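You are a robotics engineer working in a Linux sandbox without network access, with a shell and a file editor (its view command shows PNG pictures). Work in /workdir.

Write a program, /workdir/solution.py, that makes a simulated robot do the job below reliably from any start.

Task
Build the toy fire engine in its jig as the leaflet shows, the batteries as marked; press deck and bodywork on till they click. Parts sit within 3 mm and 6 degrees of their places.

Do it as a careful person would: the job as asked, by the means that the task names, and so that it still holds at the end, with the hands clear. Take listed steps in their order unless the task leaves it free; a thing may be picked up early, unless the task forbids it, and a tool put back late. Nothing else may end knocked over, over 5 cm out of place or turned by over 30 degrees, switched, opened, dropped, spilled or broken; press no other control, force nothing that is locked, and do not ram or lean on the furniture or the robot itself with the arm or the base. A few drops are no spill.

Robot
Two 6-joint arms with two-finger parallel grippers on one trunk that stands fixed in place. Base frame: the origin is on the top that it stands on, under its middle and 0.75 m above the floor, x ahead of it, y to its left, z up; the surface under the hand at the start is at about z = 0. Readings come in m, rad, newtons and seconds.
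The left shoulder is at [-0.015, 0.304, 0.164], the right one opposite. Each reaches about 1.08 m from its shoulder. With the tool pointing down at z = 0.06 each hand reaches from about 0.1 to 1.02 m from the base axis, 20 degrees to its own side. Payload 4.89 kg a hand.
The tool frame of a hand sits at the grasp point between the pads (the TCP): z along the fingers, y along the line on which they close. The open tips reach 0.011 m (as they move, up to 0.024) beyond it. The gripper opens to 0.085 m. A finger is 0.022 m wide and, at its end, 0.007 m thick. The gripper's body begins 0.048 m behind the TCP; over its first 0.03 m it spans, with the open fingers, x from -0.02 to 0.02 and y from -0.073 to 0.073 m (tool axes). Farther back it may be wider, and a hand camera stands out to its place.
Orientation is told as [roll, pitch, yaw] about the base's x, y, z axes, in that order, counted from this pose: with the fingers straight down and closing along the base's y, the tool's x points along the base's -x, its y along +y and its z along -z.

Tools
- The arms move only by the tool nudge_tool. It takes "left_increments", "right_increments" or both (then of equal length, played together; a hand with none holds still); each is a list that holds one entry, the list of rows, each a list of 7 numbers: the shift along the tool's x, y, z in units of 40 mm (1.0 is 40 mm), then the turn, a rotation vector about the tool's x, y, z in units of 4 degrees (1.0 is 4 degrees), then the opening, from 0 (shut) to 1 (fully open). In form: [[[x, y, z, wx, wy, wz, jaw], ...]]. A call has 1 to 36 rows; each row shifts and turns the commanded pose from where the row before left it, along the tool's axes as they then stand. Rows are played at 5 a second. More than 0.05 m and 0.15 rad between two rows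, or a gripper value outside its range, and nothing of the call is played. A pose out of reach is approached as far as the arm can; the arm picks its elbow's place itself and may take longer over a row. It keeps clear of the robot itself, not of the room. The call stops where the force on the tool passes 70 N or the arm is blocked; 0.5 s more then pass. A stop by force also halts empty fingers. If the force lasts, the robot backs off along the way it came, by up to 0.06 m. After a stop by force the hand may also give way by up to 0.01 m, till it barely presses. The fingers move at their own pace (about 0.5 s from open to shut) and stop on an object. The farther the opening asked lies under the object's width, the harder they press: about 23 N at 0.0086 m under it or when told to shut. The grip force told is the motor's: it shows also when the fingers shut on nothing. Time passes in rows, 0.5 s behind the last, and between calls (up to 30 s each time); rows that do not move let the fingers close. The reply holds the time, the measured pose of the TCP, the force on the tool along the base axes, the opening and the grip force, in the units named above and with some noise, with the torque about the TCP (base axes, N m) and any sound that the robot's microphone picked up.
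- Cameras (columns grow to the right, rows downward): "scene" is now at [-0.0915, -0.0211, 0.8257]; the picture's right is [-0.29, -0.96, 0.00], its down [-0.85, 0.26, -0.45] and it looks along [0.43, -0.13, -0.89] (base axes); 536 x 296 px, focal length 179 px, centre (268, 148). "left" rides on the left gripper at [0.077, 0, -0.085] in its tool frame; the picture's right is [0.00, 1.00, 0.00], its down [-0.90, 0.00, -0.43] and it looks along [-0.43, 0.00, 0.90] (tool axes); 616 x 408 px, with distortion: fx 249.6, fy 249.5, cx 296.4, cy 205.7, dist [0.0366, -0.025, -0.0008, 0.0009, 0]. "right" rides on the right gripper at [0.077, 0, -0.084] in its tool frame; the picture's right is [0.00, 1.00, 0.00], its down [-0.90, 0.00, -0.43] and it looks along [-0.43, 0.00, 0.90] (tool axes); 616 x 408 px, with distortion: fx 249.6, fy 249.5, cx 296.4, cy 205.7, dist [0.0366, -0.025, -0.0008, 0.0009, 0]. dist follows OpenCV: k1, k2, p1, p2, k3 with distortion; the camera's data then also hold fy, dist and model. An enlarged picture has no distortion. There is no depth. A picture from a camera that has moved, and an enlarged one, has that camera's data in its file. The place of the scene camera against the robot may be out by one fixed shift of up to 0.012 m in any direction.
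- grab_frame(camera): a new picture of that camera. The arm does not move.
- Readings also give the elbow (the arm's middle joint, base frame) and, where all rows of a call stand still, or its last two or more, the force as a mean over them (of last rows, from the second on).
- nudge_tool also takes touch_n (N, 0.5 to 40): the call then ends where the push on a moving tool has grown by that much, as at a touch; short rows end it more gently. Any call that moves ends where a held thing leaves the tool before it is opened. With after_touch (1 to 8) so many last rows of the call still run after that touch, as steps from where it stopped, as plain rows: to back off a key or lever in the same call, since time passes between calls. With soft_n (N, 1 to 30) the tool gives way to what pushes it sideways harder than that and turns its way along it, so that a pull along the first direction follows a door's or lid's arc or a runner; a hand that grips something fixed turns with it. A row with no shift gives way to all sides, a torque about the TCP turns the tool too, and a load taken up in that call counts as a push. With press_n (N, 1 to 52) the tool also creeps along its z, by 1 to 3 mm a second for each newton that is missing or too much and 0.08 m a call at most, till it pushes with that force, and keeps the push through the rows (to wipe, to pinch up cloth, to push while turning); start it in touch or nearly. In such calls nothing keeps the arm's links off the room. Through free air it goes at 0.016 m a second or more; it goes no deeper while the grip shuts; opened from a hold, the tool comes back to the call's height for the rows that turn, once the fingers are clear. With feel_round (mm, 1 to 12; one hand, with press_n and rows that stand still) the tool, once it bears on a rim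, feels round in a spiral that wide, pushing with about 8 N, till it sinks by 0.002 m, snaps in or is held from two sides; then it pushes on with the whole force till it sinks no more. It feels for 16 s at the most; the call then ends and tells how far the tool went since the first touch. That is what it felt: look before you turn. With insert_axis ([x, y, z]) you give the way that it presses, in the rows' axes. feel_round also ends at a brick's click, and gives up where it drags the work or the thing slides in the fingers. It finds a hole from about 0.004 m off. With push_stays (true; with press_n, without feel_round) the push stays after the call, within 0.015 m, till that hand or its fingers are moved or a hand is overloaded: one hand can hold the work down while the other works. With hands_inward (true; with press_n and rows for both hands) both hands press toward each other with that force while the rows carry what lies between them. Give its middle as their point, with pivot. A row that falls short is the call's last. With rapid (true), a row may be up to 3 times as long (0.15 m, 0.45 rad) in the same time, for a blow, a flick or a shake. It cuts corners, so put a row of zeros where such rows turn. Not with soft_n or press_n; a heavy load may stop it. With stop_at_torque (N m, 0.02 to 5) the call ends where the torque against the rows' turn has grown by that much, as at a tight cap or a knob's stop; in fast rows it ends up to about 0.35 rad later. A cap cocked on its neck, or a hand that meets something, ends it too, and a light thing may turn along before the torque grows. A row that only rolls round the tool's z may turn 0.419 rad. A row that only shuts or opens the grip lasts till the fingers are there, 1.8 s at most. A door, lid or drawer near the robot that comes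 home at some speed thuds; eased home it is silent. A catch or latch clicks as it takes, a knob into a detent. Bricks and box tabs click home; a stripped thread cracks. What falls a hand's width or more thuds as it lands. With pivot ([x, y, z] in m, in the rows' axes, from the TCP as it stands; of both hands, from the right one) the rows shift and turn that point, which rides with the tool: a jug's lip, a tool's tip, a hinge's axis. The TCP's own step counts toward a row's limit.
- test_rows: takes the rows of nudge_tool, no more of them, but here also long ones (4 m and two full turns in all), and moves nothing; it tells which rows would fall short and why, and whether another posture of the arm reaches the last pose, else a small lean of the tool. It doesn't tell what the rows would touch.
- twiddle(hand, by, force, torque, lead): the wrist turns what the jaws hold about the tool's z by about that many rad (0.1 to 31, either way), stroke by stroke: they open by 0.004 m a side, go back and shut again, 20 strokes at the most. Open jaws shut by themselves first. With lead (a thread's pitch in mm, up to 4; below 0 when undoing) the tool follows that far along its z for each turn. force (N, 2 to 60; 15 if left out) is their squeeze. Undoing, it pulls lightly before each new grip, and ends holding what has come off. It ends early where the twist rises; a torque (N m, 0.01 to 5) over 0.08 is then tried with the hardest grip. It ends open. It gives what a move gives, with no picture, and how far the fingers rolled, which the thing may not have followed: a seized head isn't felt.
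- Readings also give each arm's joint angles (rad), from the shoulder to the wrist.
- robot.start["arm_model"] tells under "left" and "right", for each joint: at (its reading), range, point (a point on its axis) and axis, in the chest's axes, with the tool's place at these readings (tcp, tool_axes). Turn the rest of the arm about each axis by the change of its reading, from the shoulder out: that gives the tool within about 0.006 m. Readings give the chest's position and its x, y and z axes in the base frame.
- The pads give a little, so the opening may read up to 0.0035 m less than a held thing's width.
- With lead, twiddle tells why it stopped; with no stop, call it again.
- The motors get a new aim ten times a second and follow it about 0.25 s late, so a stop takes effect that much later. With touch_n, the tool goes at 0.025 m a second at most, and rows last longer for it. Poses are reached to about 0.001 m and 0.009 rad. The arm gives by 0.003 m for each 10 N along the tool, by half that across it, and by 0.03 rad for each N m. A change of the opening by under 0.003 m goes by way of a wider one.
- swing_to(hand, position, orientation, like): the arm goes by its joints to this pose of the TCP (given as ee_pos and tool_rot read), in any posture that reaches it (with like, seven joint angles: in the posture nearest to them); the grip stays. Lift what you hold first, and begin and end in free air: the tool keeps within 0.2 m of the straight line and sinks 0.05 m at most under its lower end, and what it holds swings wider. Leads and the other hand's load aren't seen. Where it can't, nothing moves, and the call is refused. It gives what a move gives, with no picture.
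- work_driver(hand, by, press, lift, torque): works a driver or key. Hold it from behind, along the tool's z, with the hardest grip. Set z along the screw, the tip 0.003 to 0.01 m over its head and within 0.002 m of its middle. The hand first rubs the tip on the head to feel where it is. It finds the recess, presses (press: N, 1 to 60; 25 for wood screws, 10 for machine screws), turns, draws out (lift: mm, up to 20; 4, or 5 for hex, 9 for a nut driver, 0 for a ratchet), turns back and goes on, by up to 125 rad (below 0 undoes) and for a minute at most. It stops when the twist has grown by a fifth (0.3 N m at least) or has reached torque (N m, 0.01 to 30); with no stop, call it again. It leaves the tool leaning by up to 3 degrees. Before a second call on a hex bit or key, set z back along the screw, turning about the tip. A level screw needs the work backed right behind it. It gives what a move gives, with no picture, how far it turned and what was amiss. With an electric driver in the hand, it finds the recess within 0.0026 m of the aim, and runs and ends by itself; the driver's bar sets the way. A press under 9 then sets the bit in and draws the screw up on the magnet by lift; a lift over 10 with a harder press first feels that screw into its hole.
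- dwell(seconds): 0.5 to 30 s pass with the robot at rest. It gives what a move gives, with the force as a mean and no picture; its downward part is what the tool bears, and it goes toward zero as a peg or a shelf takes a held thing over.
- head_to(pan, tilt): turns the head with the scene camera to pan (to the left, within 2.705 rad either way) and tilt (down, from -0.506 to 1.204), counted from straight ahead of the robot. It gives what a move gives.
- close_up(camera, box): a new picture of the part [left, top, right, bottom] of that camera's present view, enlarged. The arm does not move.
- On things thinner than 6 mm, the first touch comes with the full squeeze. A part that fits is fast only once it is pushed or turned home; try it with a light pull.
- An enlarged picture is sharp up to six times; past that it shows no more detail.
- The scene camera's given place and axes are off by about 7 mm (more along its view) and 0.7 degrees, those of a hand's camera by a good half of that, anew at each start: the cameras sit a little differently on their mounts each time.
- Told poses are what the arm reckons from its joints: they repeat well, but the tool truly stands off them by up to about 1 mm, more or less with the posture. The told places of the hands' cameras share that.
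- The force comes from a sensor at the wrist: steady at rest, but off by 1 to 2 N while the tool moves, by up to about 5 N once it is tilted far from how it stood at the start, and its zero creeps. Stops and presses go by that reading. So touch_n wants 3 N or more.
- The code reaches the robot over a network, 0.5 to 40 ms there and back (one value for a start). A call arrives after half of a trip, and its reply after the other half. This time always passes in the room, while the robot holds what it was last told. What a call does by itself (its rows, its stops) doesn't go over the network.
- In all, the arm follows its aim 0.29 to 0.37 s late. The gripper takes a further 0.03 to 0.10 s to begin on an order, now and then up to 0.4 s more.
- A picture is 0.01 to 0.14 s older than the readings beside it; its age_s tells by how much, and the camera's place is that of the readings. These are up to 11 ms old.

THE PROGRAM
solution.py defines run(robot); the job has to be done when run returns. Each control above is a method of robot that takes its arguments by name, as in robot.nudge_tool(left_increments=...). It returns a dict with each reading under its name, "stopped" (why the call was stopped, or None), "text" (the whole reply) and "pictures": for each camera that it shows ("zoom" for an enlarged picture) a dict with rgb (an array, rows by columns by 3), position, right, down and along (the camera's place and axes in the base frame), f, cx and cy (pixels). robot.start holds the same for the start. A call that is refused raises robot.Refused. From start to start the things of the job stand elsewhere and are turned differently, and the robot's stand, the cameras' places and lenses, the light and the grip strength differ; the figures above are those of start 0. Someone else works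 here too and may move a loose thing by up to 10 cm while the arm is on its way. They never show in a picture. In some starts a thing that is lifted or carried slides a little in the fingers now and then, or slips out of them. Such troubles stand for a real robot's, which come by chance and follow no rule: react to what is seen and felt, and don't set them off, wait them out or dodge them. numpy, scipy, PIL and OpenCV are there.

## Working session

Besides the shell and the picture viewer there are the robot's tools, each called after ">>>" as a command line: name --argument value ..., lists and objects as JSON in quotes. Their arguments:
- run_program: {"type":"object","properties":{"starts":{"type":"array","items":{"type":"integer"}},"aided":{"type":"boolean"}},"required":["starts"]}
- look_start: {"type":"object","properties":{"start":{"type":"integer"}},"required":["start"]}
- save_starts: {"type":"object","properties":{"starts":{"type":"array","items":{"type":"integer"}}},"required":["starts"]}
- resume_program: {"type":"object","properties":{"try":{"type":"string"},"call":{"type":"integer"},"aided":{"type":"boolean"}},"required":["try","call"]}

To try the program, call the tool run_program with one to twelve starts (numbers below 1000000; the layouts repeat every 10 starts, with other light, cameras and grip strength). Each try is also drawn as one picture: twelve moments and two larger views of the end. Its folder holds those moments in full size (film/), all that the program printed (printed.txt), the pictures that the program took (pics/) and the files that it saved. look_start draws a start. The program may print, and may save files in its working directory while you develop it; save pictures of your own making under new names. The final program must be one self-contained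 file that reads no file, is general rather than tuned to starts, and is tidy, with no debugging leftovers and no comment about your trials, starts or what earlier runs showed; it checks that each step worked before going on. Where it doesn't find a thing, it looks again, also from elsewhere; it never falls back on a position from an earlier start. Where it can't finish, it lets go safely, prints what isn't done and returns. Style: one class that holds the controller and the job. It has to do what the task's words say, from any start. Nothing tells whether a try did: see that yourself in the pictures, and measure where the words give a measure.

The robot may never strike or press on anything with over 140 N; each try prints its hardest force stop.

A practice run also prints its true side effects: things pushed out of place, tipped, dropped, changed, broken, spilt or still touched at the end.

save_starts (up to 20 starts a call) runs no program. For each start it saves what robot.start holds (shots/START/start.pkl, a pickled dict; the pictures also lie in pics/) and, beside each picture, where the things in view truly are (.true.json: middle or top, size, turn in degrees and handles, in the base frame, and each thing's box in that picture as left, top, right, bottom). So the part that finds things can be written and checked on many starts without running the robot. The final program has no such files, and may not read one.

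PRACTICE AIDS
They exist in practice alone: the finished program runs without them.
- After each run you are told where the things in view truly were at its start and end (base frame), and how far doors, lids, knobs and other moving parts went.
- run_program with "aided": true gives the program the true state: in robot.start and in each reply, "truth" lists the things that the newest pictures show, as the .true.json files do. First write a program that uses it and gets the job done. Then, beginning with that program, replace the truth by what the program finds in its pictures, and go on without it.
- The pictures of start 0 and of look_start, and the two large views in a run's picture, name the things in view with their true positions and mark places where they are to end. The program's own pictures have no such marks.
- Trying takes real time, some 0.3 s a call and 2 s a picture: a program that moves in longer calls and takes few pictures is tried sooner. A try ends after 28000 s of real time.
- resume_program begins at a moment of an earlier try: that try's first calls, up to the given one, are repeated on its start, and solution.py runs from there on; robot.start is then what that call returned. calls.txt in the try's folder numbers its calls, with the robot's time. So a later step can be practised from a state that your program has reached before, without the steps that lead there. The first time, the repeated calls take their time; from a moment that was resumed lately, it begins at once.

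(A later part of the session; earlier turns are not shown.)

```bash
cd /workdir/runs/030_start163; grep -n "== lightbar\|== turntable\|== ladder\|== cab\|== tank" log.txt; awk '/^== turntable/,0' log.txt | grep -v "^   rec\|close_up\|grab_frame" | cut -c1-220 | head -150
```

```text
484:== tank (call 360, t 592, wall 1150)
519:== cab (call 383, t 623, wall 1219)
549:== turntable (call 405, t 660, wall 1287)
580:== lightbar (call 428, t 693, wall 1363)
610:== ladder (call 450, t 723, wall 1427)
== turntable (call 405, t 660, wall 1287)
  PICK turntable right cost 0.8 lean 0 room 6.0 at (190.7,-33.0,0.0 y-34.3) goal (273.9,77.1,96.0 y-89.9) tilt 0 w 38
407 t666.6 nudge r 22  (190.5,-32.7,93.0 y10.9) F [0.3, 0.2, -0.3] w54.1 g0 
   TRUE loose turntable [-0.2, 0.8, 0.0] yaw -0.5 tilt 0
410 t668.7 nudge r 2  (191.6,-33.8,54.8 y5.5) F [0.2, 0.1, -0.4] w54.1 g0 
411 t670.8 nudge r 3 {'touch_n': 4} (191.5,-33.8,24.5 y5.5) F [0.4, 0.8, 0.0] w54.1 g0 
412 t671.9 nudge r 1  (191.5,-33.8,24.4 y5.5) F [0.5, 0.4, 0.3] w40.8 g0 
413 t673.0 nudge r 1  (191.5,-33.8,24.4 y5.5) F [0.6, 0.4, 0.1] w38.1 g39 
415 t677.5 nudge r 18  (273.6,77.1,141.8 y-44.6) F [0.7, 0.3, -0.4] w38.1 g38 
   fit 416 turntable d [-0.0, -0.7, 0.0] [-0.0, 0.5, 0.0] q 0.47
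   fit 416 turntable d [0.2, -0.7, -0.3] [0.0, -0.0, -0.1] q 0.47
   fit 416 engine d [1.6, 0.1, -0.2] [0.0, -0.0, 0.0] q 0.39
   TRUE held turntable [0.3, 0.2, -0.4] yaw -0.4 tilt 0
417 t680.1 nudge r 2 {'touch_n': 6} (273.3,75.3,130.4 y-44.6) F [1.1, 0.4, 0.0] w38.1 g38 
418 t681.4 nudge r 3 {'touch_n': 5} (273.3,75.4,126.2 y-45.1) F [0.8, 0.3, -0.3] w38.1 g38 
419 t683.3 nudge r 19 {'touch_n': 3} (273.6,76.1,124.8 y-45.1) F [0.8, 1.7, -1.0] w38.1 g38 stopped in row 7 (right hand): TOUCH
420 t686.6 nudge r 19 {'touch_n': 5} (273.3,76.3,120.8 y-45.1) F [0.7, 1.0, 0.1] w38.1 g38 heard: snap | stopped in row 14 (right hand): TOUCH
  SET turntable True [-0.5, -0.9, 0.3] calls 5
421 t688.2 nudge r 1  (273.4,75.4,120.6 y-45.1) F [0.7, 0.6, -0.4] w42.8 g0 
422 t689.5 nudge r 3  (273.3,75.3,162.5 y-45.1) F [0.8, 0.2, -0.4] w42.8 g0 
424 t690.8 nudge r 3  (270.4,80.6,204.4 y-45.1) F [0.7, 0.8, -0.4] w85.3 g0 
427 t693.0 nudge r 7  (272.3,29.1,191.6 y-44.8) F [2.9, 1.9, -0.3] w85.3 g0 
   fit 425 engine d [2.0, 0.2, -0.2] [0.0, -0.0, 0.1] q 0.41
   fit 428 engine d [0.9, 0.3, -0.2] [0.0, 0.0, -0.0] q 0.46
   fit 425 428 turntable d [-0.1, -0.4, 0.3] [0.8, 0.4, -0.7] q 0.60
   TRUE seated turntable [1.2, 0.3, -0.1] yaw 0.4 tilt 0
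== lightbar (call 428, t 693, wall 1363)
  PICK lightbar right cost 0.5 lean 0 room 6.0 at (288.0,-167.9,0.0 y83.3) goal (273.4,-91.8,104.0 y-90.1) tilt 0 w 44
430 t701.6 nudge r 27  (289.1,-168.2,92.3 y83.3) F [0.8, 0.5, 0.1] w60.5 g0 
   TRUE loose lightbar [0.4, -0.6, 0.3] yaw 0.6 tilt 0
433 t703.0 nudge r 2  (289.6,-167.8,44.3 y84.3) F [0.5, 0.4, 0.0] w60.5 g0 
434 t704.8 nudge r 2 {'touch_n': 4} (290.0,-167.6,23.5 y84.3) F [0.4, 0.6, 0.2] w60.5 g0 
435 t705.9 nudge r 1  (290.0,-167.6,23.4 y84.3) F [0.2, 0.2, 0.2] w47.3 g0 
436 t707.0 nudge r 1  (290.0,-167.6,23.4 y84.3) F [0.3, 0.5, 0.1] w43.9 g38 
438 t710.2 nudge r 12  (273.5,-92.2,148.0 y90.1) F [0.6, 0.4, 0.1] w43.9 g39 
   fit 439 lightbar d [-0.4, 0.1, 0.0] [0.0, 0.0, -0.0] q 0.41
   fit 439 lightbar d [-0.0, 0.1, -0.6] [0.0, 0.0, -0.1] q 0.41
   fit 439 engine d [1.4, 0.2, -0.2] [-0.0, 0.0, 0.1] q 0.52
   TRUE held lightbar [0.0, -0.5, -0.3] yaw -0.1 tilt 0
440 t712.6 nudge r 2 {'touch_n': 6} (273.4,-93.1,136.9 y90.1) F [0.5, 0.7, -0.1] w43.9 g39 
441 t713.7 nudge r 2 {'touch_n': 5} (274.1,-93.1,133.1 y90.1) F [0.6, 0.2, -0.3] w43.9 g39 
442 t717.1 nudge r 20 {'touch_n': 3} (274.1,-93.3,127.5 y90.1) F [0.9, 0.9, -2.3] w43.9 g38 heard: snap | stopped in row 14 (right hand): TOUCH
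  SET lightbar True [0.7, -1.3, 0.2] calls 4
443 t718.2 nudge r 1  (274.2,-93.3,127.5 y90.1) F [0.9, 0.2, 0.1] w49.3 g0 
444 t719.5 nudge r 3  (273.5,-93.6,169.5 y90.1) F [0.5, 0.1, -0.3] w49.3 g0 
446 t720.9 nudge r 3  (273.9,-96.9,207.6 y90.2) F [0.6, 0.2, -0.2] w85.3 g0 
449 t723.1 nudge r 7  (238.7,-59.5,194.9 y89.8) F [-0.8, -0.9, -0.8] w85.3 g0 
   fit 447 engine d [1.1, 0.4, -0.0] [-0.0, 0.0, 0.0] q 0.62
   fit 450 engine d [1.4, 0.6, -0.2] [0.0, 0.0, 0.0] q 0.52
   fit 447 450 lightbar d [0.3, 0.1, 0.3] [0.3, -1.1, 0.2] q 0.55
   TRUE seated lightbar [0.9, 0.5, 0.3] yaw -0.1 tilt 0
== ladder (call 450, t 723, wall 1427)
  PICK ladder right cost 0.2 lean 0 room 6.0 at (419.7,-100.7,-0.0 y-169.1) goal (273.3,9.2,110.0 y-90.4) tilt 0 w 26
452 t729.5 nudge r 19  (458.7,-93.1,94.4 y10.8) F [0.6, 0.2, -0.2] w42.2 g0 
   TRUE loose ladder [-0.3, -0.8, -0.1] yaw -0.1 tilt 0
455 t731.7 nudge r 2  (459.5,-93.1,44.6 y11.3) F [0.3, 0.3, -0.4] w42.2 g0 
456 t733.4 nudge r 2 {'touch_n': 4} (459.0,-92.9,25.9 y11.3) F [0.5, 0.5, 0.1] w42.2 g0 
457 t734.5 nudge r 1  (459.0,-92.9,25.8 y11.3) F [0.4, 0.7, 0.2] w29.2 g0 
458 t735.6 nudge r 1  (459.0,-92.9,25.8 y11.3) F [0.7, 0.7, 0.5] w25.8 g37 
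460 t740.9 nudge r 22  (273.1,49.5,181.9 y89.5) F [0.6, 0.1, -0.3] w25.8 g37 
   fit 461 ladder d [0.0, 0.1, 0.0] [0.0, 0.1, -0.0] q 0.45
   fit 461 ladder d [-0.2, -0.0, 0.8] [0.1, -0.8, -0.1] q 0.44
   fit 461 ladder d [-0.0, -0.0, 0.1] [0.1, 0.1, -0.1] q 0.46
   fit 461 ladder d [0.0, -0.0, -0.0] [0.1, 0.5, -0.1] q 0.44
   fit 461 engine d [0.3, -0.1, -0.1] [0.0, 0.0, -0.0] q 0.54
   TRUE held ladder [0.4, -0.3, -0.1] yaw -0.5 tilt 0
462 t744.9 nudge r 3 {'touch_n': 6} (273.6,49.0,146.1 y89.4) F [0.6, 0.6, -0.2] w25.8 g37 
463 t746.1 nudge r 10 {'touch_n': 3} (273.7,49.1,145.6 y89.4) F [0.6, 0.2, 0.8] w25.8 g37 stopped in row 3 (right hand): TOUCH
464 t747.6 nudge r 9 {'touch_n': 6} (273.8,49.5,145.8 y89.5) F [0.5, -0.2, 0.8] w25.8 g37 heard: pop | stopped in row 5 (right hand): TOUCH
465 t748.5 nudge r 1 {'touch_n': 12} (273.6,47.7,147.1 y89.4) F [1.1, 0.2, -0.3] w25.8 g37 
466 t750.1 nudge r 4  (273.1,48.5,181.1 y89.4) F [0.4, 0.2, -0.6] w25.8 g38 
   fit 467 ladder d [0.2, -0.2, 0.0] [0.0, 0.0, 0.0] q 0.46
   fit 467 ladder d [-0.0, -0.2, 0.6] [0.1, -0.9, -0.0] q 0.44
   fit 467 ladder d [0.1, -0.1, 0.1] [0.1, -0.0, 0.0] q 0.46
   fit 467 ladder d [0.2, -0.1, -0.0] [0.1, 0.4, 0.0] q 0.45
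   fit 467 engine d [0.1, 0.0, -0.1] [0.0, -0.0, -0.0] q 0.53
   TRUE held ladder [0.5, -0.4, 0.5] yaw -0.4 tilt 0
468 t753.9 nudge r 3 {'touch_n': 6} (273.4,48.7,145.8 y89.8) F [0.8, 0.0, 0.5] w25.8 g37 
469 t755.1 nudge r 10 {'touch_n': 3} (273.4,48.8,145.8 y89.8) F [0.4, 0.0, 0.8] w25.8 g37 stopped in row 3 (right hand): TOUCH
470 t756.9 nudge r 10 {'touch_n': 6} (273.6,49.0,145.6 y89.9) F [0.5, -0.8, 1.5] w25.8 g37 stopped in row 6 (right hand): TOUCH
471 t757.8 nudge r 1 {'touch_n': 12} (273.5,49.1,147.6 y89.4) F [0.8, 0.0, -0.6] w25.8 g38 
472 t759.3 nudge r 4  (273.6,49.2,181.1 y89.4) F [0.9, 0.0, -1.0] w25.8 g38 
   fit 473 ladder d [0.0, 0.1, -0.0] [0.0, 0.2, -0.0] q 0.45
   fit 473 ladder d [-0.1, 0.1, 0.7] [0.1, -0.5, -0.0] q 0.44
   fit 473 ladder d [-0.0, 0.1, 0.4] [0.1, 0.1, -0.0] q 0.45
   fit 473 ladder d [0.0, 0.1, 0.2] [0.1, 0.4, -0.0] q 0.44
   fit 473 engine d [0.3, -0.0, -0.1] [0.0, -0.0, -0.0] q 0.55
   TRUE held ladder [-0.1, 0.1, 0.2] yaw -0.4 tilt 1
474 t763.1 nudge r 3 {'touch_n': 6} (273.6,47.0,145.5 y89.4) F [0.7, -0.3, -0.5] w25.8 g37 
475 t765.6 nudge r 9 {'touch_n': 3} (273.6,47.6,137.7 y89.4) F [1.5, 0.2, -0.6] w25.8 g37 
476 t766.8 nudge r 2 {'touch_n': 6} (273.6,47.6,137.7 y89.4) F [1.5, 0.2, -0.4] w25.8 g36 
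  SET ladder True [0.0, -1.5, 1.9] calls 16
set_in ladder True 460 16
477 t768.1 nudge r 1  (273.4,47.6,137.8 y89.4) F [0.8, 0.4, -0.4] w30.9 g0 
478 t769.4 nudge r 3  (273.1,47.3,179.6 y89.4) F [0.9, 0.2, -0.9] w30.9 g0 
480 t770.9 nudge r 4  (273.6,3.9,211.7 y89.5) F [0.3, 0.2, -1.0] w85.3 g0 
483 t773.1 nudge r 7  (238.2,42.6,199.4 y89.6) F [-0.7, -0.9, -1.1] w85.3 g0 
   fit 481 engine d [1.0, 0.1, 0.0] [0.0, 0.0, -0.0] q 0.52
   fit 484 engine d [1.2, 0.5, -0.1] [-0.0, 0.0, -0.1] q 0.45
   fit 481 484 ladder d [0.0, -0.7, 1.3] [-0.7, -0.2, -0.4] q 0.59
   fit 481 484 ladder d [-0.1, -0.5, 1.0] [-0.7, -0.5, -0.5] q 0.45
   fit 481 484 ladder d [-0.0, -0.6, 1.2] [-0.7, -0.3, -0.4] q 0.50
   fit 481 484 ladder d [-0.1, -0.8, 1.3] [-0.6, -0.5, -0.5] q 0.51
   fit 481 484 ladder d [-0.0, -0.9, 1.3] [-0.7, -0.6, -0.4] q 0.50
   TRUE seated ladder [1.2, 0.3, 0.9] yaw -0.3 tilt 0
486 t778.5 nudge r 7  (273.2,75.4,196.2 y89.7) F [1.0, 0.2, -0.4] w0.0 g35 
487 t780.6 nudge r 2 {'touch_n': 5} (273.4,74.7,160.7 y89.7) F [0.6, -0.1, -0.4] w0.0 g35 
488 t782.3 nudge r 5 {'touch_n': 5} (273.6,75.4,151.9 y89.7) F [0.9, -0.1, -0.5] w0.0 g35 
489 t786.0 nudge r 20 {'touch_n': 3} (273.7,75.6,146.1 y89.7) F [0.5, 0.2, 0.5] w0.0 g33 heard: snap | stopped in row 16 (right hand): TOUCH
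490 t787.3 nudge r 3  (273.6,74.8,195.8 y89.7) F [0.9, 0.4, -0.9] w0.0 g34 
pressed ladder True 2 -> 1 490
492 t788.7 nudge r 3  (273.6,74.8,195.8 y89.2) F [0.9, 0.4, -1.2] w0.0 g34 
493 t790.8 nudge r 2 {'touch_n': 5} (273.7,75.0,161.4 y89.2) F [0.9, 0.0, -0.9] w0.0 g35 
494 t792.5 nudge r 5 {'touch_n': 5} (273.7,75.0,152.1 y89.2) F [1.6, 0.0, -0.7] w0.0 g35 
495 t796.5 nudge r 20 {'touch_n': 3} (273.8,75.4,146.1 y89.2) F [1.1, -0.4, -0.3] w0.0 g33 stopped in row 18 (right hand): TOUCH
496 t798.4 nudge r 9 {'touch_n': 5} (273.6,75.3,146.1 y89.2) F [1.1, 0.3, 0.4] w0.0 g35 stopped in row 7 (right hand): TOUCH
497 t800.7 nudge r 11 {'touch_n': 7} (273.7,75.3,146.1 y89.2) F [1.0, 0.4, 0.3] w0.0 g34 stopped in row 9 (right hand): TOUCH
498 t802.0 nudge r 3  (273.6,74.8,196.0 y89.7) F [0.8, 0.2, -1.1] w0.0 g34 
pressed ladder True 1 -> 1 498
500 t803.9 nudge r 6  (273.4,-92.2,193.7 y90.2) F [1.3, 0.2, -0.8] w0.0 g34 
501 t806.1 nudge r 2 {'touch_n': 5} (273.7,-92.4,159.0 y90.2) F [0.6, 0.4, -1.1] w0.0 g35 
502 t807.8 nudge r 5 {'touch_n': 5} (273.4,-92.3,149.8 y90.2) F [0.4, 0.3, -0.5] w0.0 g35 
503 t812.1 nudge r 20 {'touch_n': 3} (273.6,-92.2,142.9 y90.2) F [1.3, 0.1, 0.1] w0.0 g33 stopped in row 19 (right hand): TOUCH
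504 t814.1 nudge r 8 {'touch_n': 5} (273.6,-92.2,142.9 y90.2) F [1.1, 0.6, 0.0] w0.0 g33 stopped in row 7 (right hand): TOUCH
505 t816.0 nudge r 10 {'touch_n': 7} (273.7,-92.2,142.9 y90.2) F [0.8, 0.3, 0.3] w0.0 g33 stopped in row 7 (right hand): TOUCH
506 t817.4 nudge r 3  (272.9,-92.4,193.6 y89.7) F [0.8, 0.3, -1.4] w0.0 g34 
pressed lightbar True 1 -> 1 506
508 t819.3 nudge r 6  (274.4,76.3,183.7 y89.7) F [1.0, 0.3, -1.2] w29.9 g0 
509 t821.5 nudge r 2 {'touch_n': 5} (274.1,76.4,148.8 y89.2) F [0.6, 0.7, -0.3] w29.9 g0 
510 t823.2 nudge r 5 {'touch_n': 5} (274.3,76.2,139.7 y89.2) F [1.2, 0.6, -0.7] w29.9 g0 
511 t827.2 nudge r 20 {'touch_n': 3} (274.2,76.5,133.6 y89.2) F [0.8, 0.1, 0.1] w29.9 g0 stopped in row 18 (right hand): TOUCH
512 t829.5 nudge r 10 {'touch_n': 5} (274.2,76.6,133.5 y89.7) F [0.7, 0.4, 0.2] w29.9 g0 stopped in row 9 (right hand): TOUCH
513 t831.9 nudge r 11 {'touch_n': 7} (274.2,76.7,133.5 y89.7) F [0.3, 0.1, 0.2] w29.9 g0 stopped in row 9 (right hand): TOUCH
514 t833.2 nudge r 3  (273.5,75.5,183.5 y89.7) F [1.0, 0.5, -1.4] w29.9 g0 
pressed turntable True 1 -> 1 514
pressed cab False 1 -> 1 514
pressed tank False 1 -> 1 514
pressed deck False 1 -> 1 514
516 t837.5 nudge r 10  (273.1,-129.9,119.3 y89.9) F [2.3, 1.0, -0.9] w0.0 g34 
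517 t839.6 nudge r 2 {'touch_n': 5} (272.9,-130.1,84.8 y89.9) F [2.1, 0.9, -0.9] w0.0 g35 
518 t841.3 nudge r 5 {'touch_n': 5} (273.7,-129.2,75.3 y89.9) F [2.1, 0.9, -0.9] w0.0 g33 
519 t846.0 nudge r 20 {'touch_n': 3} (273.6,-130.3,66.8 y89.9) F [2.0, 1.0, -1.0] w0.0 g34 
520 t847.3 nudge r 3 {'touch_n': 5} (273.7,-130.3,66.3 y89.9) F [2.1, 1.5, 0.8] w0.0 g33 
521 t848.6 nudge r 3 {'touch_n': 7} (273.7,-130.4,66.3 y89.9) F [1.6, 1.2, 2.0] w0.0 g33 
522 t849.9 nudge r 3  (273.3,-130.8,120.4 y89.9) F [2.1, 1.0, -1.3] w0.0 g34 
pressed deck False 1 -> 1 522
524 t852.8 nudge r 10  (273.1,74.4,196.3 y89.3) F [0.8, 0.4, -1.4] w0.0 g34 
525 t854.9 nudge r 2 {'touch_n': 5} (274.0,74.6,161.8 y89.3) F [0.7, 0.5, -1.2] w0.0 g34 
526 t856.6 nudge r 5 {'touch_n': 5} (274.3,74.5,152.8 y89.3) F [0.7, 0.7, -0.9] w0.0 g34 
527 t860.8 nudge r 20 {'touch_n': 3} (274.5,74.9,146.1 y89.3) F [0.8, 0.1, -0.7] w0.0 g34 stopped in row 19 (right hand): TOUCH
```

```bash
cd /workdir; cat src/b_parts.py
```

```text
# ---------------------------------------------------------------- the kit (mm; x is the front, z = 0 the underside)

MAT, CREAM, STEEL, WHITE = (105, 150, 122), (240, 232, 175), (150, 150, 150), (222, 222, 216)
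GREY, DARK, CLOTH, BLACK, HOSE = (150, 152, 158), (85, 83, 84), (60, 56, 56), (38, 38, 38), (190, 185, 165)
GLOSS = (38, 38, 39)    # a black that turns white where it mirrors a lamp
RED, ORANGE, YELLOW, GREEN, BLUE = (195, 38, 38), (225, 115, 45), (230, 195, 45), (28, 125, 82), (35, 70, 200)

AXLES_X, BAY_X, BAY_Y, MARK_X, FLOOR = (-114, -42, 100), -77.5, 14, 15, 4


def chassis_solids():
    solids = [block(-123, 130, -25.1, 25.1, 0, FLOOR), block(-130, -123, -6, 25.1, 0, FLOOR),
              block(-130, -123, -25.1, -18, 0, FLOOR), peg(-122, 14, FLOOR, 29.7, 3), peg(119, 0, FLOOR, 29.7, 3),
              block(-31.7, -28.7, -10, 10, FLOOR, 10, (.3, 1, .3, .3), 1.5),
              block(86.7, 89.7, -10, 10, FLOOR, 10, (1, .3, .3, .3), 1.5)]
    one_side = [block(-130, 130, 25.1, 28, 0, 8.8),
                *[block(x0, x1, y, y + 3, FLOOR, 10, (.3, .3, 1, .3), 1.5)
                  for x0, x1, y in ((-28, -5, 13.7), (32, 48, 13.7), (53, 86, 10.7))],
                block(BAY_X - 25, BAY_X + 25, BAY_Y + 7.6, BAY_Y + 10.5, FLOOR, 8.8, (.3, .3, 1, .3), 1.5),
                block(BAY_X - 25, BAY_X + 25, BAY_Y - 10.6, BAY_Y - 7.7, FLOOR, 8.8, (.3, .3, .3, 1), 1.5),
                block(BAY_X + 25.7, BAY_X + 28.7, BAY_Y - 8, BAY_Y + 8, FLOOR, 15.9, (1, .3, .3, .3), 1.5),
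                block(BAY_X - 28.7, BAY_X - 25.7, BAY_Y - 8, BAY_Y + 8, FLOOR, 15.9, (.3, 1, .3, .3), 1.5)]
    for x in AXLES_X:
        one_side += [block(x - 7, x + 7, 19, 24.4, FLOOR, 10.4),
                     block(x - 7, x - 2.3, 19, 24.4, FLOOR, 21.2, (.5, 2.2, 1.3, 1.3), 2.2),
                     block(x + 2.3, x + 7, 19, 24.4, FLOOR, 21.2, (2.2, .5, 1.3, 1.3), 2.2)]
    return solids + [half for solid in one_side for half in mirrored(solid, y=True)]


def spot(x, y, z, radius):
    """The mouth of a hole in a level face."""
    return lathe(x, y, [(radius, z), (radius, z + .1)])


SHAPES = dict(
    jig=shape(
        (CREAM, [block(-158, 158, -52, 52, 0, 7.3), block(-130.7, 130.7, -24.2, 24.2, 7, 22, 1),
                 block(-130.7, -123.7, -17.2, -6.9, 21, 29, (0, 1.5, 1.5, 1.5), 3),
                 *mirrored(block(130.9, 139, -20, 20, 7, 29, (3, 1, 1.5, 1.5), 3), x=True),
                 *mirrored(block(-18, -6, 28.7, 36.8, 7, 29.3, (1.5, 1.5, 3, 0), 3), y=True),
                 *mirrored(block(62, 74, 28.7, 36.8, 7, 29.3, (1.5, 1.5, 3, 0), 3), y=True)]),
        (STEEL, mirrored(lathe(148.3, 41, [(5.7, 7), (5.7, 8.5)]), True, True))),
    chassis=shape(
        (DARK, chassis_solids()),
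        (WHITE, [bar for x in (BAY_X - MARK_X, BAY_X + MARK_X)
                 for bar in mirrored(block(x - 4.7, x + 4.7, BAY_Y - 1.1, BAY_Y + 1.1, FLOOR, FLOOR + .1), y=True)])),
    axle=shape(
        (BLACK, mirrored(lathe(0, 21.7, [(19.7, 29), (21.7, 31), (21.7, 41), (19.7, 43)], 'y', 32), y=True)),
        (WHITE, [lathe(0, 21.7, [(5.6, -10.2), (5.6, 10.2)], 'y')]),
        (STEEL, [lathe(0, 21.7, [(1.5, -29), (1.5, 29)], 'y', 18),
                 *mirrored(lathe(0, 21.7, [(13.4, 43), (13.4, 43.3)], 'y'), y=True)])),
    battery=shape(
        (GREEN, [lathe(0, 7, [(7, -24.7), (7, 9.9)], 'x')]),
        (WHITE, [lathe(0, 7, [(7, 9.9), (7, 23.7)], 'x')]),
        (STEEL, [lathe(0, 7, [(5.6, -24.9), (5.6, -24.7)], 'x'), lathe(0, 7, [(2.7, 23.7), (2.7, 25)], 'x')])),
    gearbox=shape((GLOSS, [block(-57, 21, -12.8, 12.8, 0, 21.4, 1), block(21, 57, -9.8, 9.8, 0, 21.4, 1)])),
    deck=shape(
        (GREY, [block(-130, 130, -28, 28, 0, 21), block(71.6, 127.2, -25.1, 25.1, 21, 27.3, 1.5),
                peg(-52, 0, 21, 28.5, 3), peg(48.4, 0, 21, 28.5, 3),
                *mirrored(peg(-110.5, 14.5, 21, 35, 2.5), y=True), *mirrored(peg(88.8, 11, 27.3, 32.7, 2.5), y=True)]),
        (WHITE, [block(130, 136, -28, 28, 2, 12, 1)]),
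        (BLACK, [spot(-122, 14, 21, 3.2)])),
    reel=shape(
        (ORANGE, [lathe(0, 0, [(13, 0), (13, 2)], sides=32), lathe(0, 0, [(13, 17.6), (13, 19.6)], sides=32)]),
        (HOSE, [lathe(0, 0, [(12.3, 2), (12.3, 17.6)], sides=32)]),
        (BLACK, [spot(0, 0, 19.6, 3.2), spot(0, 0, -.1, 3.2)])),
    seat=shape((CLOTH, [rounded(-11, 11, -20, 20, 0, 9.4, 1), rounded(-11, 11, -20, 20, 9.4, 15, 2),
                        rounded(-11, -4, -20, 20, 13, 33, 2)])),
    tank=shape(
        (RED, [block(-71, 71, -28, 28, 0, 44, 1), peg(-59, 0, 44, 51, 2.5), peg(-41, 0, 44, 51, 2.5)]),
        (WHITE, [block(54, 60, -13, 13, 44, 58)])),
    cab=shape((RED, [block(-31, 31, -28, 28, 0, 52, 1.5), *mirrored(peg(13, 13, 52, 58.5, 2.5), y=True)])),
    turntable=shape((YELLOW, [lathe(0, 0, [(19, 0), (19, 13), (18, 14)], sides=32), peg(-6, 0, 14, 20.8, 2.75),
                              peg(9, 0, 14, 20.8, 2.75), rounded(-18, -14.5, -9, 9, 12, 24.2, 1)]),
                    (BLACK, mirrored(spot(9, 0, -.1, 3), x=True))),
    lightbar=shape(
        (BLUE, [rounded(-7, 7, -22, 22, 0, 8.2, 1), rounded(-7, 7, -22, 22, 8.2, 15, 2.5)]),
        (WHITE, [block(-7.2, 7.2, -4, 4, 8.2, 15.3)])),
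    ladder=shape(
        (WHITE, [block(-82, -51, -13, 13, 0, 12), *mirrored(block(-51, 82, 9.9, 13, 0, 12), y=True),
                 *[block(x - 1.5, x + 1.5, -9.9, 9.9, 0, 3.5) for x in range(-40, 78, 13)]]),
        (DARK, [spot(-74, 0, 12, 3), spot(-59, 0, 12, 3)])))


# ---------------------------------------------------------------- the leaflet

def step(name, on, x, y, z, entry, click=False):
    """A part's place on the one that carries it; entry is how far above that place it first meets a guide."""
    return Record(name=name, kind=name.split()[-1], on=on, seat=flat(x * MM, y * MM, z * MM), entry=entry * MM,
                  click=click)


STEPS = [step('chassis', 'jig', 0, 0, 22, 7.3),
         *[step(name + ' axle', 'chassis', x, 0, -9.8, 10.8) for name, x in zip(('rear', 'middle', 'front'), AXLES_X)],
         step('left battery', 'chassis', BAY_X, BAY_Y, FLOOR, 11.9),
         step('right battery', 'chassis', BAY_X, -BAY_Y, FLOOR, 11.9),
         step('gearbox', 'chassis', 29, 0, FLOOR, 6),
         step('deck', 'chassis', 0, 0, 9, 21, click=True),
         step('left reel', 'deck', -110.5, 14.5, 21, 14), step('right reel', 'deck', -110.5, -14.5, 21, 14),
         step('seat', 'deck', 88.8, 0, 27.3, 5.4),
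         step('tank', 'deck', -7, 0, 21, 7.5, click=True), step('cab', 'deck', 99, 0, 21, 39.3, click=True),
         step('turntable', 'tank', -50, 0, 44, 7, click=True), step('lightbar', 'cab', 13, 0, 52, 6.5, click=True),
         step('ladder', 'turntable', 68, 0, 14, 7, click=True)]

# Where each kind of part is pressed, to click it home or to feel how it sits, and the opening that takes the
# fingers past what it carries (mm).
TOPS = dict(chassis=[(-12, 0, FLOOR, 0), (68, 0, FLOOR, 0)], axle=[(0, 36, 43.4, 0), (0, -36, 43.4, 0)],
            battery=[(-10, 0, 14, 0), (10, 0, 14, 0)], gearbox=[(-40, 0, 21.4, 0), (40, 0, 21.4, 0)],
            deck=[(0, 0, 21, 0), (143, 0, 12, 0)], reel=[(0, 0, 19.6, 0)], seat=[(-7.5, 0, 33, 0)],
            tank=[(0, 0, 44, 30)], cab=[(-10, 0, 52, 30)], turntable=[(1, 0, 14, 30)], lightbar=[(0, 0, 15.3, 0)],
            ladder=[(-66, 0, 12, 0)])

# (turn that leaves a part as it is, cost of gripping it so)
ALIKE = dict(
    axle=[(flat(yaw=flip) @ flat(z=.0217) @ pose(turn=(0, spin, 0)) @ flat(z=-.0217), 6 * spin ** 2 + abs(spin))
          for flip in (0, PI) for spin in np.radians([0, 15, -15, 30, -30])],
    reel=[(flat(yaw=k * PI / 6), 0) for k in range(12)], lightbar=[(flat(), 0), (flat(yaw=PI), 0)])

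# The ways up in which a part may come to lie: upright, on its back, on its sides and on its ends.
WAYS_UP = [pose(turn=PI / 2 * np.array(quarters))
           for quarters in ((0, 0, 0), (2, 0, 0), (1, 0, 0), (-1, 0, 0), (0, 1, 0), (0, -1, 0))]


def tidied(kind, place):
    """The pose with a rolling part's top turned up, and with a part that lies flat on the mat set exactly so."""
    body = SHAPES[kind]
    middle = pose(middle_of(body, flat()))
    if kind in ('axle', 'battery'):
        axis = np.eye(3)[int(kind == 'axle')]
        up = place[2, :3]
        place = place @ middle @ pose(turn=axis * np.arctan2(np.cross((0, 0, 1), up) @ axis, up[2])) @ inv(middle)
    if kind == 'reel' and place[2, 2] < 0:
        place = place @ middle @ WAYS_UP[1] @ inv(middle)
    up = max(WAYS_UP, key=lambda way: way[2, :3] @ place[2, :3])[2, :3]
    level = place @ middle @ pose(turn=np.cross(up, place[2, :3])) @ inv(middle)
    level = shifted(level, (0, 0, -moved(level, body.corners)[:, 2].min()))
    return level if misplaced(body, place, level) < 2.5 * MM else place


def misplaced(body, a, b):
    """How far the corners of a thing at one pose lie from those at another, at the most."""
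    return norm(moved(a, body.corners) - moved(b, body.corners), axis=1).max()
```

```bash
cd /workdir; for d in runs/02[2-9]_* runs/030_*; do if grep -q "pop" $d/log.txt 2>/dev/null; then echo "### $d"; awk '/^== /{step=$2" "$3} /pop/{print step": "$0; p=1} /^pressed/{if(p)print "     "$0}' $d/log.txt | cut -c1-200; fi; done
```

```text
### runs/023_start122
ladder (call: 595 t809.7 nudge r 20 {'touch_n': 3} (275.1,-527.0,147.5 y-89.6) F [-0.2, 0.1, 0.2] w0.0 g22 heard: snap, pop | stopped in row 16 (right hand): TOUCH
     pressed ladder True 1 -> 1 596
     pressed ladder True 1 -> 1 604
     pressed lightbar True 1 -> 1 612
     pressed turntable True 1 -> 0 618
### runs/026_start138
ladder (call: 431 t644.3 nudge r 24  (239.4,-45.2,94.9 y90.2) F [0.8, 0.0, 0.4] w42.4 g0 heard: pop
     pressed ladder True 2 -> 1 457
     pressed ladder True 1 -> 1 465
     pressed lightbar True 1 -> 1 473
     pressed turntable True 1 -> 1 481
     pressed cab True 1 -> 1 489
     pressed tank True 1 -> 0 496
### runs/029_start153
ladder (call: 490 t731.0 nudge r 7 {'touch_n': 6} (273.9,48.0,138.3 y90.0) F [1.1, 0.0, 3.5] w26.1 g26 heard: pop
     pressed ladder True 2 -> 1 504
     pressed ladder True 1 -> 0 510
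### runs/030_start163
ladder (call: 464 t747.6 nudge r 9 {'touch_n': 6} (273.8,49.5,145.8 y89.5) F [0.5, -0.2, 0.8] w25.8 g37 heard: pop | stopped in row 5 (right hand): TOUCH
     pressed ladder True 2 -> 1 490
     pressed ladder True 1 -> 1 498
     pressed lightbar True 1 -> 1 506
     pressed turntable True 1 -> 1 514
     pressed cab False 1 -> 1 514
     pressed tank False 1 -> 1 514
     pressed deck False 1 -> 1 514
     pressed deck False 1 -> 1 522
     pressed ladder True 1 -> 1 530
     pressed lightbar True 1 -> 1 538
     pressed turntable True 1 -> 1 546
     pressed cab False 1 -> 1 546
     pressed tank False 1 -> 1 546
     pressed deck False 1 -> 1 546
     pressed deck False 1 -> 1 554
### runs/030_start165
lightbar (call: 442 t650.3 nudge l 18 {'touch_n': 5} (274.4,6.8,129.4 y0.7) F [-0.7, 0.6, 1.0] w13.9 g30 heard: snap, pop | stopped in row 14 (left hand): TOUCH
     pressed lightbar True 1 -> 1 458
     pressed turntable True 1 -> 1 466
     pressed cab True 1 -> 0 472
ladder (call: 486 t723.7 nudge l 5 {'touch_n': 6} (273.5,146.1,139.1 y-90.2) F [0.4, 2.0, 1.2] w25.9 g29 heard: pop
     pressed ladder True 2 -> 0 500
### runs/030_start167
lightbar (call: 453 t723.7 nudge r 17 {'touch_n': 5} (273.4,-592.4,129.9 y-0.0) F [-0.7, -0.2, -0.5] w14.0 g30 heard: snap, pop | stopped in row 13 (right hand): TOUCH
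     pressed lightbar True 1 -> 1 469
     pressed turntable True 1 -> 1 477
     pressed cab True 1 -> 0 483
     pressed ladder True 1 -> 0 511
### runs/030_start169
ladder (call: 528 t787.7 nudge r 20 {'touch_n': 3} (275.9,-528.6,148.7 y89.8) F [-0.7, -0.2, 0.3] w0.0 g21 heard: snap, pop | stopped in row 14 (right hand): TOUCH
     pressed ladder True 1 -> 1 529
     pressed ladder True 1 -> 1 537
     pressed lightbar True 1 -> 1 545
     pressed turntable True 1 -> 0 551
```

```bash
cd /workdir; python -c "
import cv2
a=cv2.imread('runs/030_start163/fit_461.png'); print(a.shape); cv2.imwrite('dev/v.png',cv2.resize(a,None,fx=2,fy=2,interpolation=cv2.INTER_CUBIC))"; cat src/c_vision.py
```

```text
(411, 616, 3)


# ---------------------------------------------------------------- fitting shapes to pictures

def tone(rgb):
    """Brightness and two hues on a log scale, so that steps do not depend on exposure or colour cast."""
    mix = np.array([[.33, 1.4, 0], [.34, -1.4, -.7], [.33, 0, .7]], np.float32)
    return np.log(np.asarray(rgb, np.float32) + 16) @ mix


def as_view(picture, mount=np.eye(4), hidden_by=()):
    """A picture without distortion and its camera's pose; mount corrects the pose that the robot tells."""
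    rgb, f = np.asarray(picture['rgb']), picture['f']
    centre = np.array([picture['cx'], picture['cy']]) - .5
    if picture.get('dist') is not None:
        lens, pinhole = (np.array([[f, 0, centre[0]], [0, fy, centre[1]], [0, 0, 1]])
                         for fy in (picture.get('fy', f), f))
        maps = cv2.initUndistortRectifyMap(lens, np.array(picture['dist']), None, pinhole, rgb.shape[1::-1],
                                           cv2.CV_32FC1)
        rgb = cv2.remap(rgb, *maps, cv2.INTER_LINEAR, borderMode=cv2.BORDER_REPLICATE)
    u, _, v = np.linalg.svd(np.array([picture['right'], picture['down'], picture['along']]).T)
    told = pose(picture['position'])
    told[:3, :3] = u @ v
    return Record(rgb=rgb, tone=cv2.GaussianBlur(tone(rgb), (0, 0), .7), f=f, centre=centre, told=told,
                  size=np.array(rgb.shape[1::-1]), camera=told @ mount, hidden_by=list(hidden_by))


def coarser(view, place, pixel):
    """The view shrunk till a pixel spans so many mm at place; never enlarged."""
    scale = norm(place[:3, 3] - view.camera[:3, 3]) / view.f / (pixel * MM)
    if scale > .9:
        return view
    small = cv2.resize(view.rgb, None, fx=scale, fy=scale, interpolation=cv2.INTER_AREA)
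    return Record(**dict(vars(view), rgb=small, tone=cv2.GaussianBlur(tone(small), (0, 0), .6), f=view.f * scale,
                         centre=(view.centre + .5) * scale - .5, size=np.array(small.shape[1::-1])))


def project(view, points):
    seen = moved(inv(view.camera), points)
    return view.f * seen[..., :2] / np.maximum(seen[..., 2:], 1e-3) + view.centre


def in_frame(view, pixels, border=3):
    return ((pixels >= border) & (pixels <= view.size - 1 - border)).all(-1)


def cast(view, scene, pixels):
    """Depth and expected colour at these pixels, in a scene of (shape, pose) on the mat."""
    rays = np.column_stack([(pixels - view.centre) / view.f, np.ones(len(pixels))])
    depth = np.full(len(rays), np.inf)
    colour = np.tile(np.array(MAT, float), (len(rays), 1))
    for body, place in scene:
        local = inv(place) @ view.camera
        way = rays @ local[:3, :3].T
        for solid in body.solids:
            seen = (solid.corners - local[:3, 3]) @ local[:3, :3]
            seen = seen[:, :2] / np.maximum(seen[:, 2:], 1e-3)
            near = np.flatnonzero(((rays[:, :2] >= seen.min(0)) & (rays[:, :2] <= seen.max(0))).all(1))
            if not len(near):
                continue
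            normals = solid.planes[:, :3]
            slope = way[near] @ normals.T + 1e-12
            t = -(normals @ local[:3, 3] + solid.planes[:, 3]) / slope
            entry = np.where(slope < 0, t, -1)
            face, entry = entry.argmax(1), entry.max(1)
            hit = (entry > 0) & (entry < np.where(slope > 0, t, np.inf).min(1)) & (entry < depth[near])
            depth[near[hit]] = entry[hit]
            shade = .55 + .45 * np.clip(normals[face[hit]] @ place[2, :3], -.3, 1)
            colour[near[hit]] = np.outer(shade, solid.colour)
    return depth, colour


def visible_edges(view, body, place, others=(), spacing=4.):
    """Points on the edges that the camera should see, each with its direction and its expected colour step."""
    a, b = body.edges.transpose(1, 0, 2)
    facing = np.einsum('ekj,ej->ek', body.flanks, moved(inv(place), view.camera[:3, 3]) - a) > 0
    sharp = body.flanks.prod(1).sum(1) < .92
    a, b = body.edges[(facing[:, 0] != facing[:, 1]) | (sharp & facing.all(1))].transpose(1, 0, 2)
    span = project(view, moved(place, b)) - project(view, moved(place, a))
    length = norm(span, axis=1) + 1e-9
    count = np.clip(np.round(length / spacing), 1, 300).astype(int)
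    of = np.repeat(np.arange(len(a)), count)
    along = (np.arange(len(of)) - (np.cumsum(count) - count)[of] + .5) / count[of]
    points = a[of] + (b - a)[of] * along[:, None]
    pixels = project(view, moved(place, points))
    depth = moved(inv(view.camera) @ place, points)[:, 2]
    inside = (depth > .03) & in_frame(view, pixels)
    of, points, pixels, depth = of[inside], points[inside], pixels[inside], depth[inside]
    across = (span / length[:, None])[of] @ QUARTER
    nearest, colour = cast(view, [(body, place), *others],
                           np.concatenate([pixels + k * across for k in (-.8, 0, .8)]))
    nearest = np.minimum(nearest.reshape(3, -1)[1], cast(view, view.hidden_by, pixels)[0])
    colour = tone(colour).reshape(3, -1, 3)
    step = colour[2] - colour[0]
    contrast = norm(step, axis=1)
    weight = np.minimum(1, length / count / spacing)[of] * np.minimum(1, contrast / .5)
    keep = (nearest > depth - .3 * MM) & (contrast > .15)
    ways = np.array([(1, 1, 1), (-.8, .8, .8)])[:1 + (body.solids[0].colour == GLOSS), None]
    return Record(points=points[keep], across=across[keep], weight=weight[keep],
                  steps=ways * step[keep] / contrast[keep, None])


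def edge_profiles(view, edges, place, reach):
    """How strongly the picture steps as expected, at each whole pixel from -reach to reach across the edges."""
    line = (project(view, moved(place, edges.points))[:, None]
            + np.arange(-reach - 1, reach + 2)[:, None] * edges.across[:, None])
    total = sum(cv2.remap(view.tone, (line + k * edges.across[:, None] @ QUARTER).astype(np.float32), None,
                          cv2.INTER_LINEAR, borderMode=cv2.BORDER_REPLICATE) for k in (-1.5, 0, 1.5))
    return np.einsum('nkc,snc->snk', total[:, 2:] - total[:, :-2], edges.steps).max(0) / 3


def edge_offsets(view, edges, place, reach):
    """For each edge point, how far off (pixels) the matching step lies and how clear it is (0 to 1)."""
    g = edge_profiles(view, edges, place, reach + 1)
    offsets = np.arange(-reach, reach + 1)
    left, mid, right = g[:, :-2], g[:, 1:-1], g[:, 2:]
    clear = np.where((mid >= left) & (mid > right) & (mid > .04), mid / (np.abs(mid) + .15), 0)
    at = np.arange(len(g)), (clear * np.exp(-(offsets / reach) ** 2)).argmax(1)
    fraction = .5 * (left - right)[at] / np.minimum((left - 2 * mid + right)[at], -1e-6)
    return offsets[at[1]] + np.clip(fraction, -1, 1), clear[at]


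def edge_slopes(view, edges, place, frame):
    """Pixels that each edge point moves across its edge, for a shift along or a turn about the frame's axes."""
    seen, frame = moved(inv(view.camera) @ place, edges.points), inv(view.camera) @ frame
    g = np.column_stack([edges.across, -(edges.across * seen[:, :2]).sum(1) / seen[:, 2]]) * view.f / seen[:, 2:]
    return np.hstack([g @ frame[:3, :3], np.cross(seen - frame[:3, 3], g) @ frame[:3, :3]])


def search(view, body, place, spans, others=(), pivot=np.eye(4)):
    """The best pose on a grid round place; spans are its half sizes along and about the pivot's axes."""
    view = coarser(view, place, 1.)
    edges = visible_edges(view, body, place, others)
    if len(edges.weight) < 8:
        return place
    slopes = edge_slopes(view, edges, place, place @ pivot)
    travel = np.abs(slopes).max(0) * spans
    steps = np.array(list(itertools.product(*[span * np.linspace(-1, 1, 2 * min(int(pixels / 1.5), 10) + 1)
                                              if pixels >= 1.5 else [0.] for span, pixels in zip(spans, travel)])))
    reach = int(travel.sum()) + 2
    g = np.maximum(edge_profiles(view, edges, place, reach), 0)
    g = cv2.blur(g / (g + .15), (3, 1)) * edges.weight[:, None]
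    score = sum(row[np.round(steps @ slope).astype(int) + reach] for row, slope in zip(g, slopes))
    return place @ pivot @ twist(steps[np.argmax(score)]) @ inv(pivot)


def robust_step(slopes, offsets, weight, reach, spread, so_far):
    """Least squares that ignores stray edges and keeps within the spread of where the fit began."""
    step, stiff = np.zeros(len(spread)), np.diag(1 / (np.array(spread, float) + 1e-7) ** 2)
    for _ in range(5):
        w = weight / (1 + ((offsets - slopes @ step) / (.6 * reach)) ** 2) ** 2
        step = np.linalg.solve(slopes.T @ (slopes * w[:, None]) + 4 * stiff,
                               slopes.T @ (w * offsets) - 4 * stiff @ so_far)
    return step


def fit(views, body, place, spread, others=(), pivot=np.eye(4), pixels=(1., .5, .25)):
    """The pose refined from coarse to fine, and the share of its edges that the pictures bear out."""
    so_far, shares = np.zeros(6), []
    for pixel in pixels:
        levels = [coarser(view, place, pixel) for view in views]
        levels = [(level, visible_edges(level, body, place, others)) for level in levels]
        levels = [(level, edges) for level, edges in levels if len(edges.weight) >= 8]
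        if not levels:
            return place, 0.
        for reach in (3, 2, 2):
            found = [(*edge_offsets(level, edges, place, reach), edge_slopes(level, edges, place, place @ pivot),
                      edges.weight) for level, edges in levels]
            offsets, clear, slopes, weight = map(np.concatenate, zip(*found))
            step = robust_step(slopes, offsets, weight * clear, reach, spread, so_far)
            so_far += step
            place = place @ pivot @ twist(step) @ inv(pivot)
        shares.append(np.average(clear * np.exp(-(offsets - slopes @ step) ** 2 / 2), weights=weight))
    return place, float(np.mean(shares))


def share_in_sight(view, body, place):
    points = moved(place, body.outline)
    pixels = project(view, points)
    clear = cast(view, view.hidden_by, pixels)[0] > moved(inv(view.camera), points)[:, 2]
    return np.mean(in_frame(view, pixels) & clear)


def solve_mount(seen, jig, doubt):
    """The camera's error on its mount and the jig's pose, from (told camera pose, jig as that camera saw it)."""
    def misfit(x):
        errors = [inv(jig @ flat(*x[6:8], 0, x[8])) @ told @ twist(x[:6]) @ local for told, local in seen]
        return np.concatenate([*[np.append(e[:3, 3] / (.5 * MM), turn_of(e) / (.015, .002, .001)) for e in errors],
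                               x[:3] / .005, x[3:6] / .004, x[6:] / doubt])

    x = least_squares(misfit, np.zeros(9), x_scale=.01).x
    return twist(x[:6]), jig @ flat(*x[6:8], 0, x[8])
```

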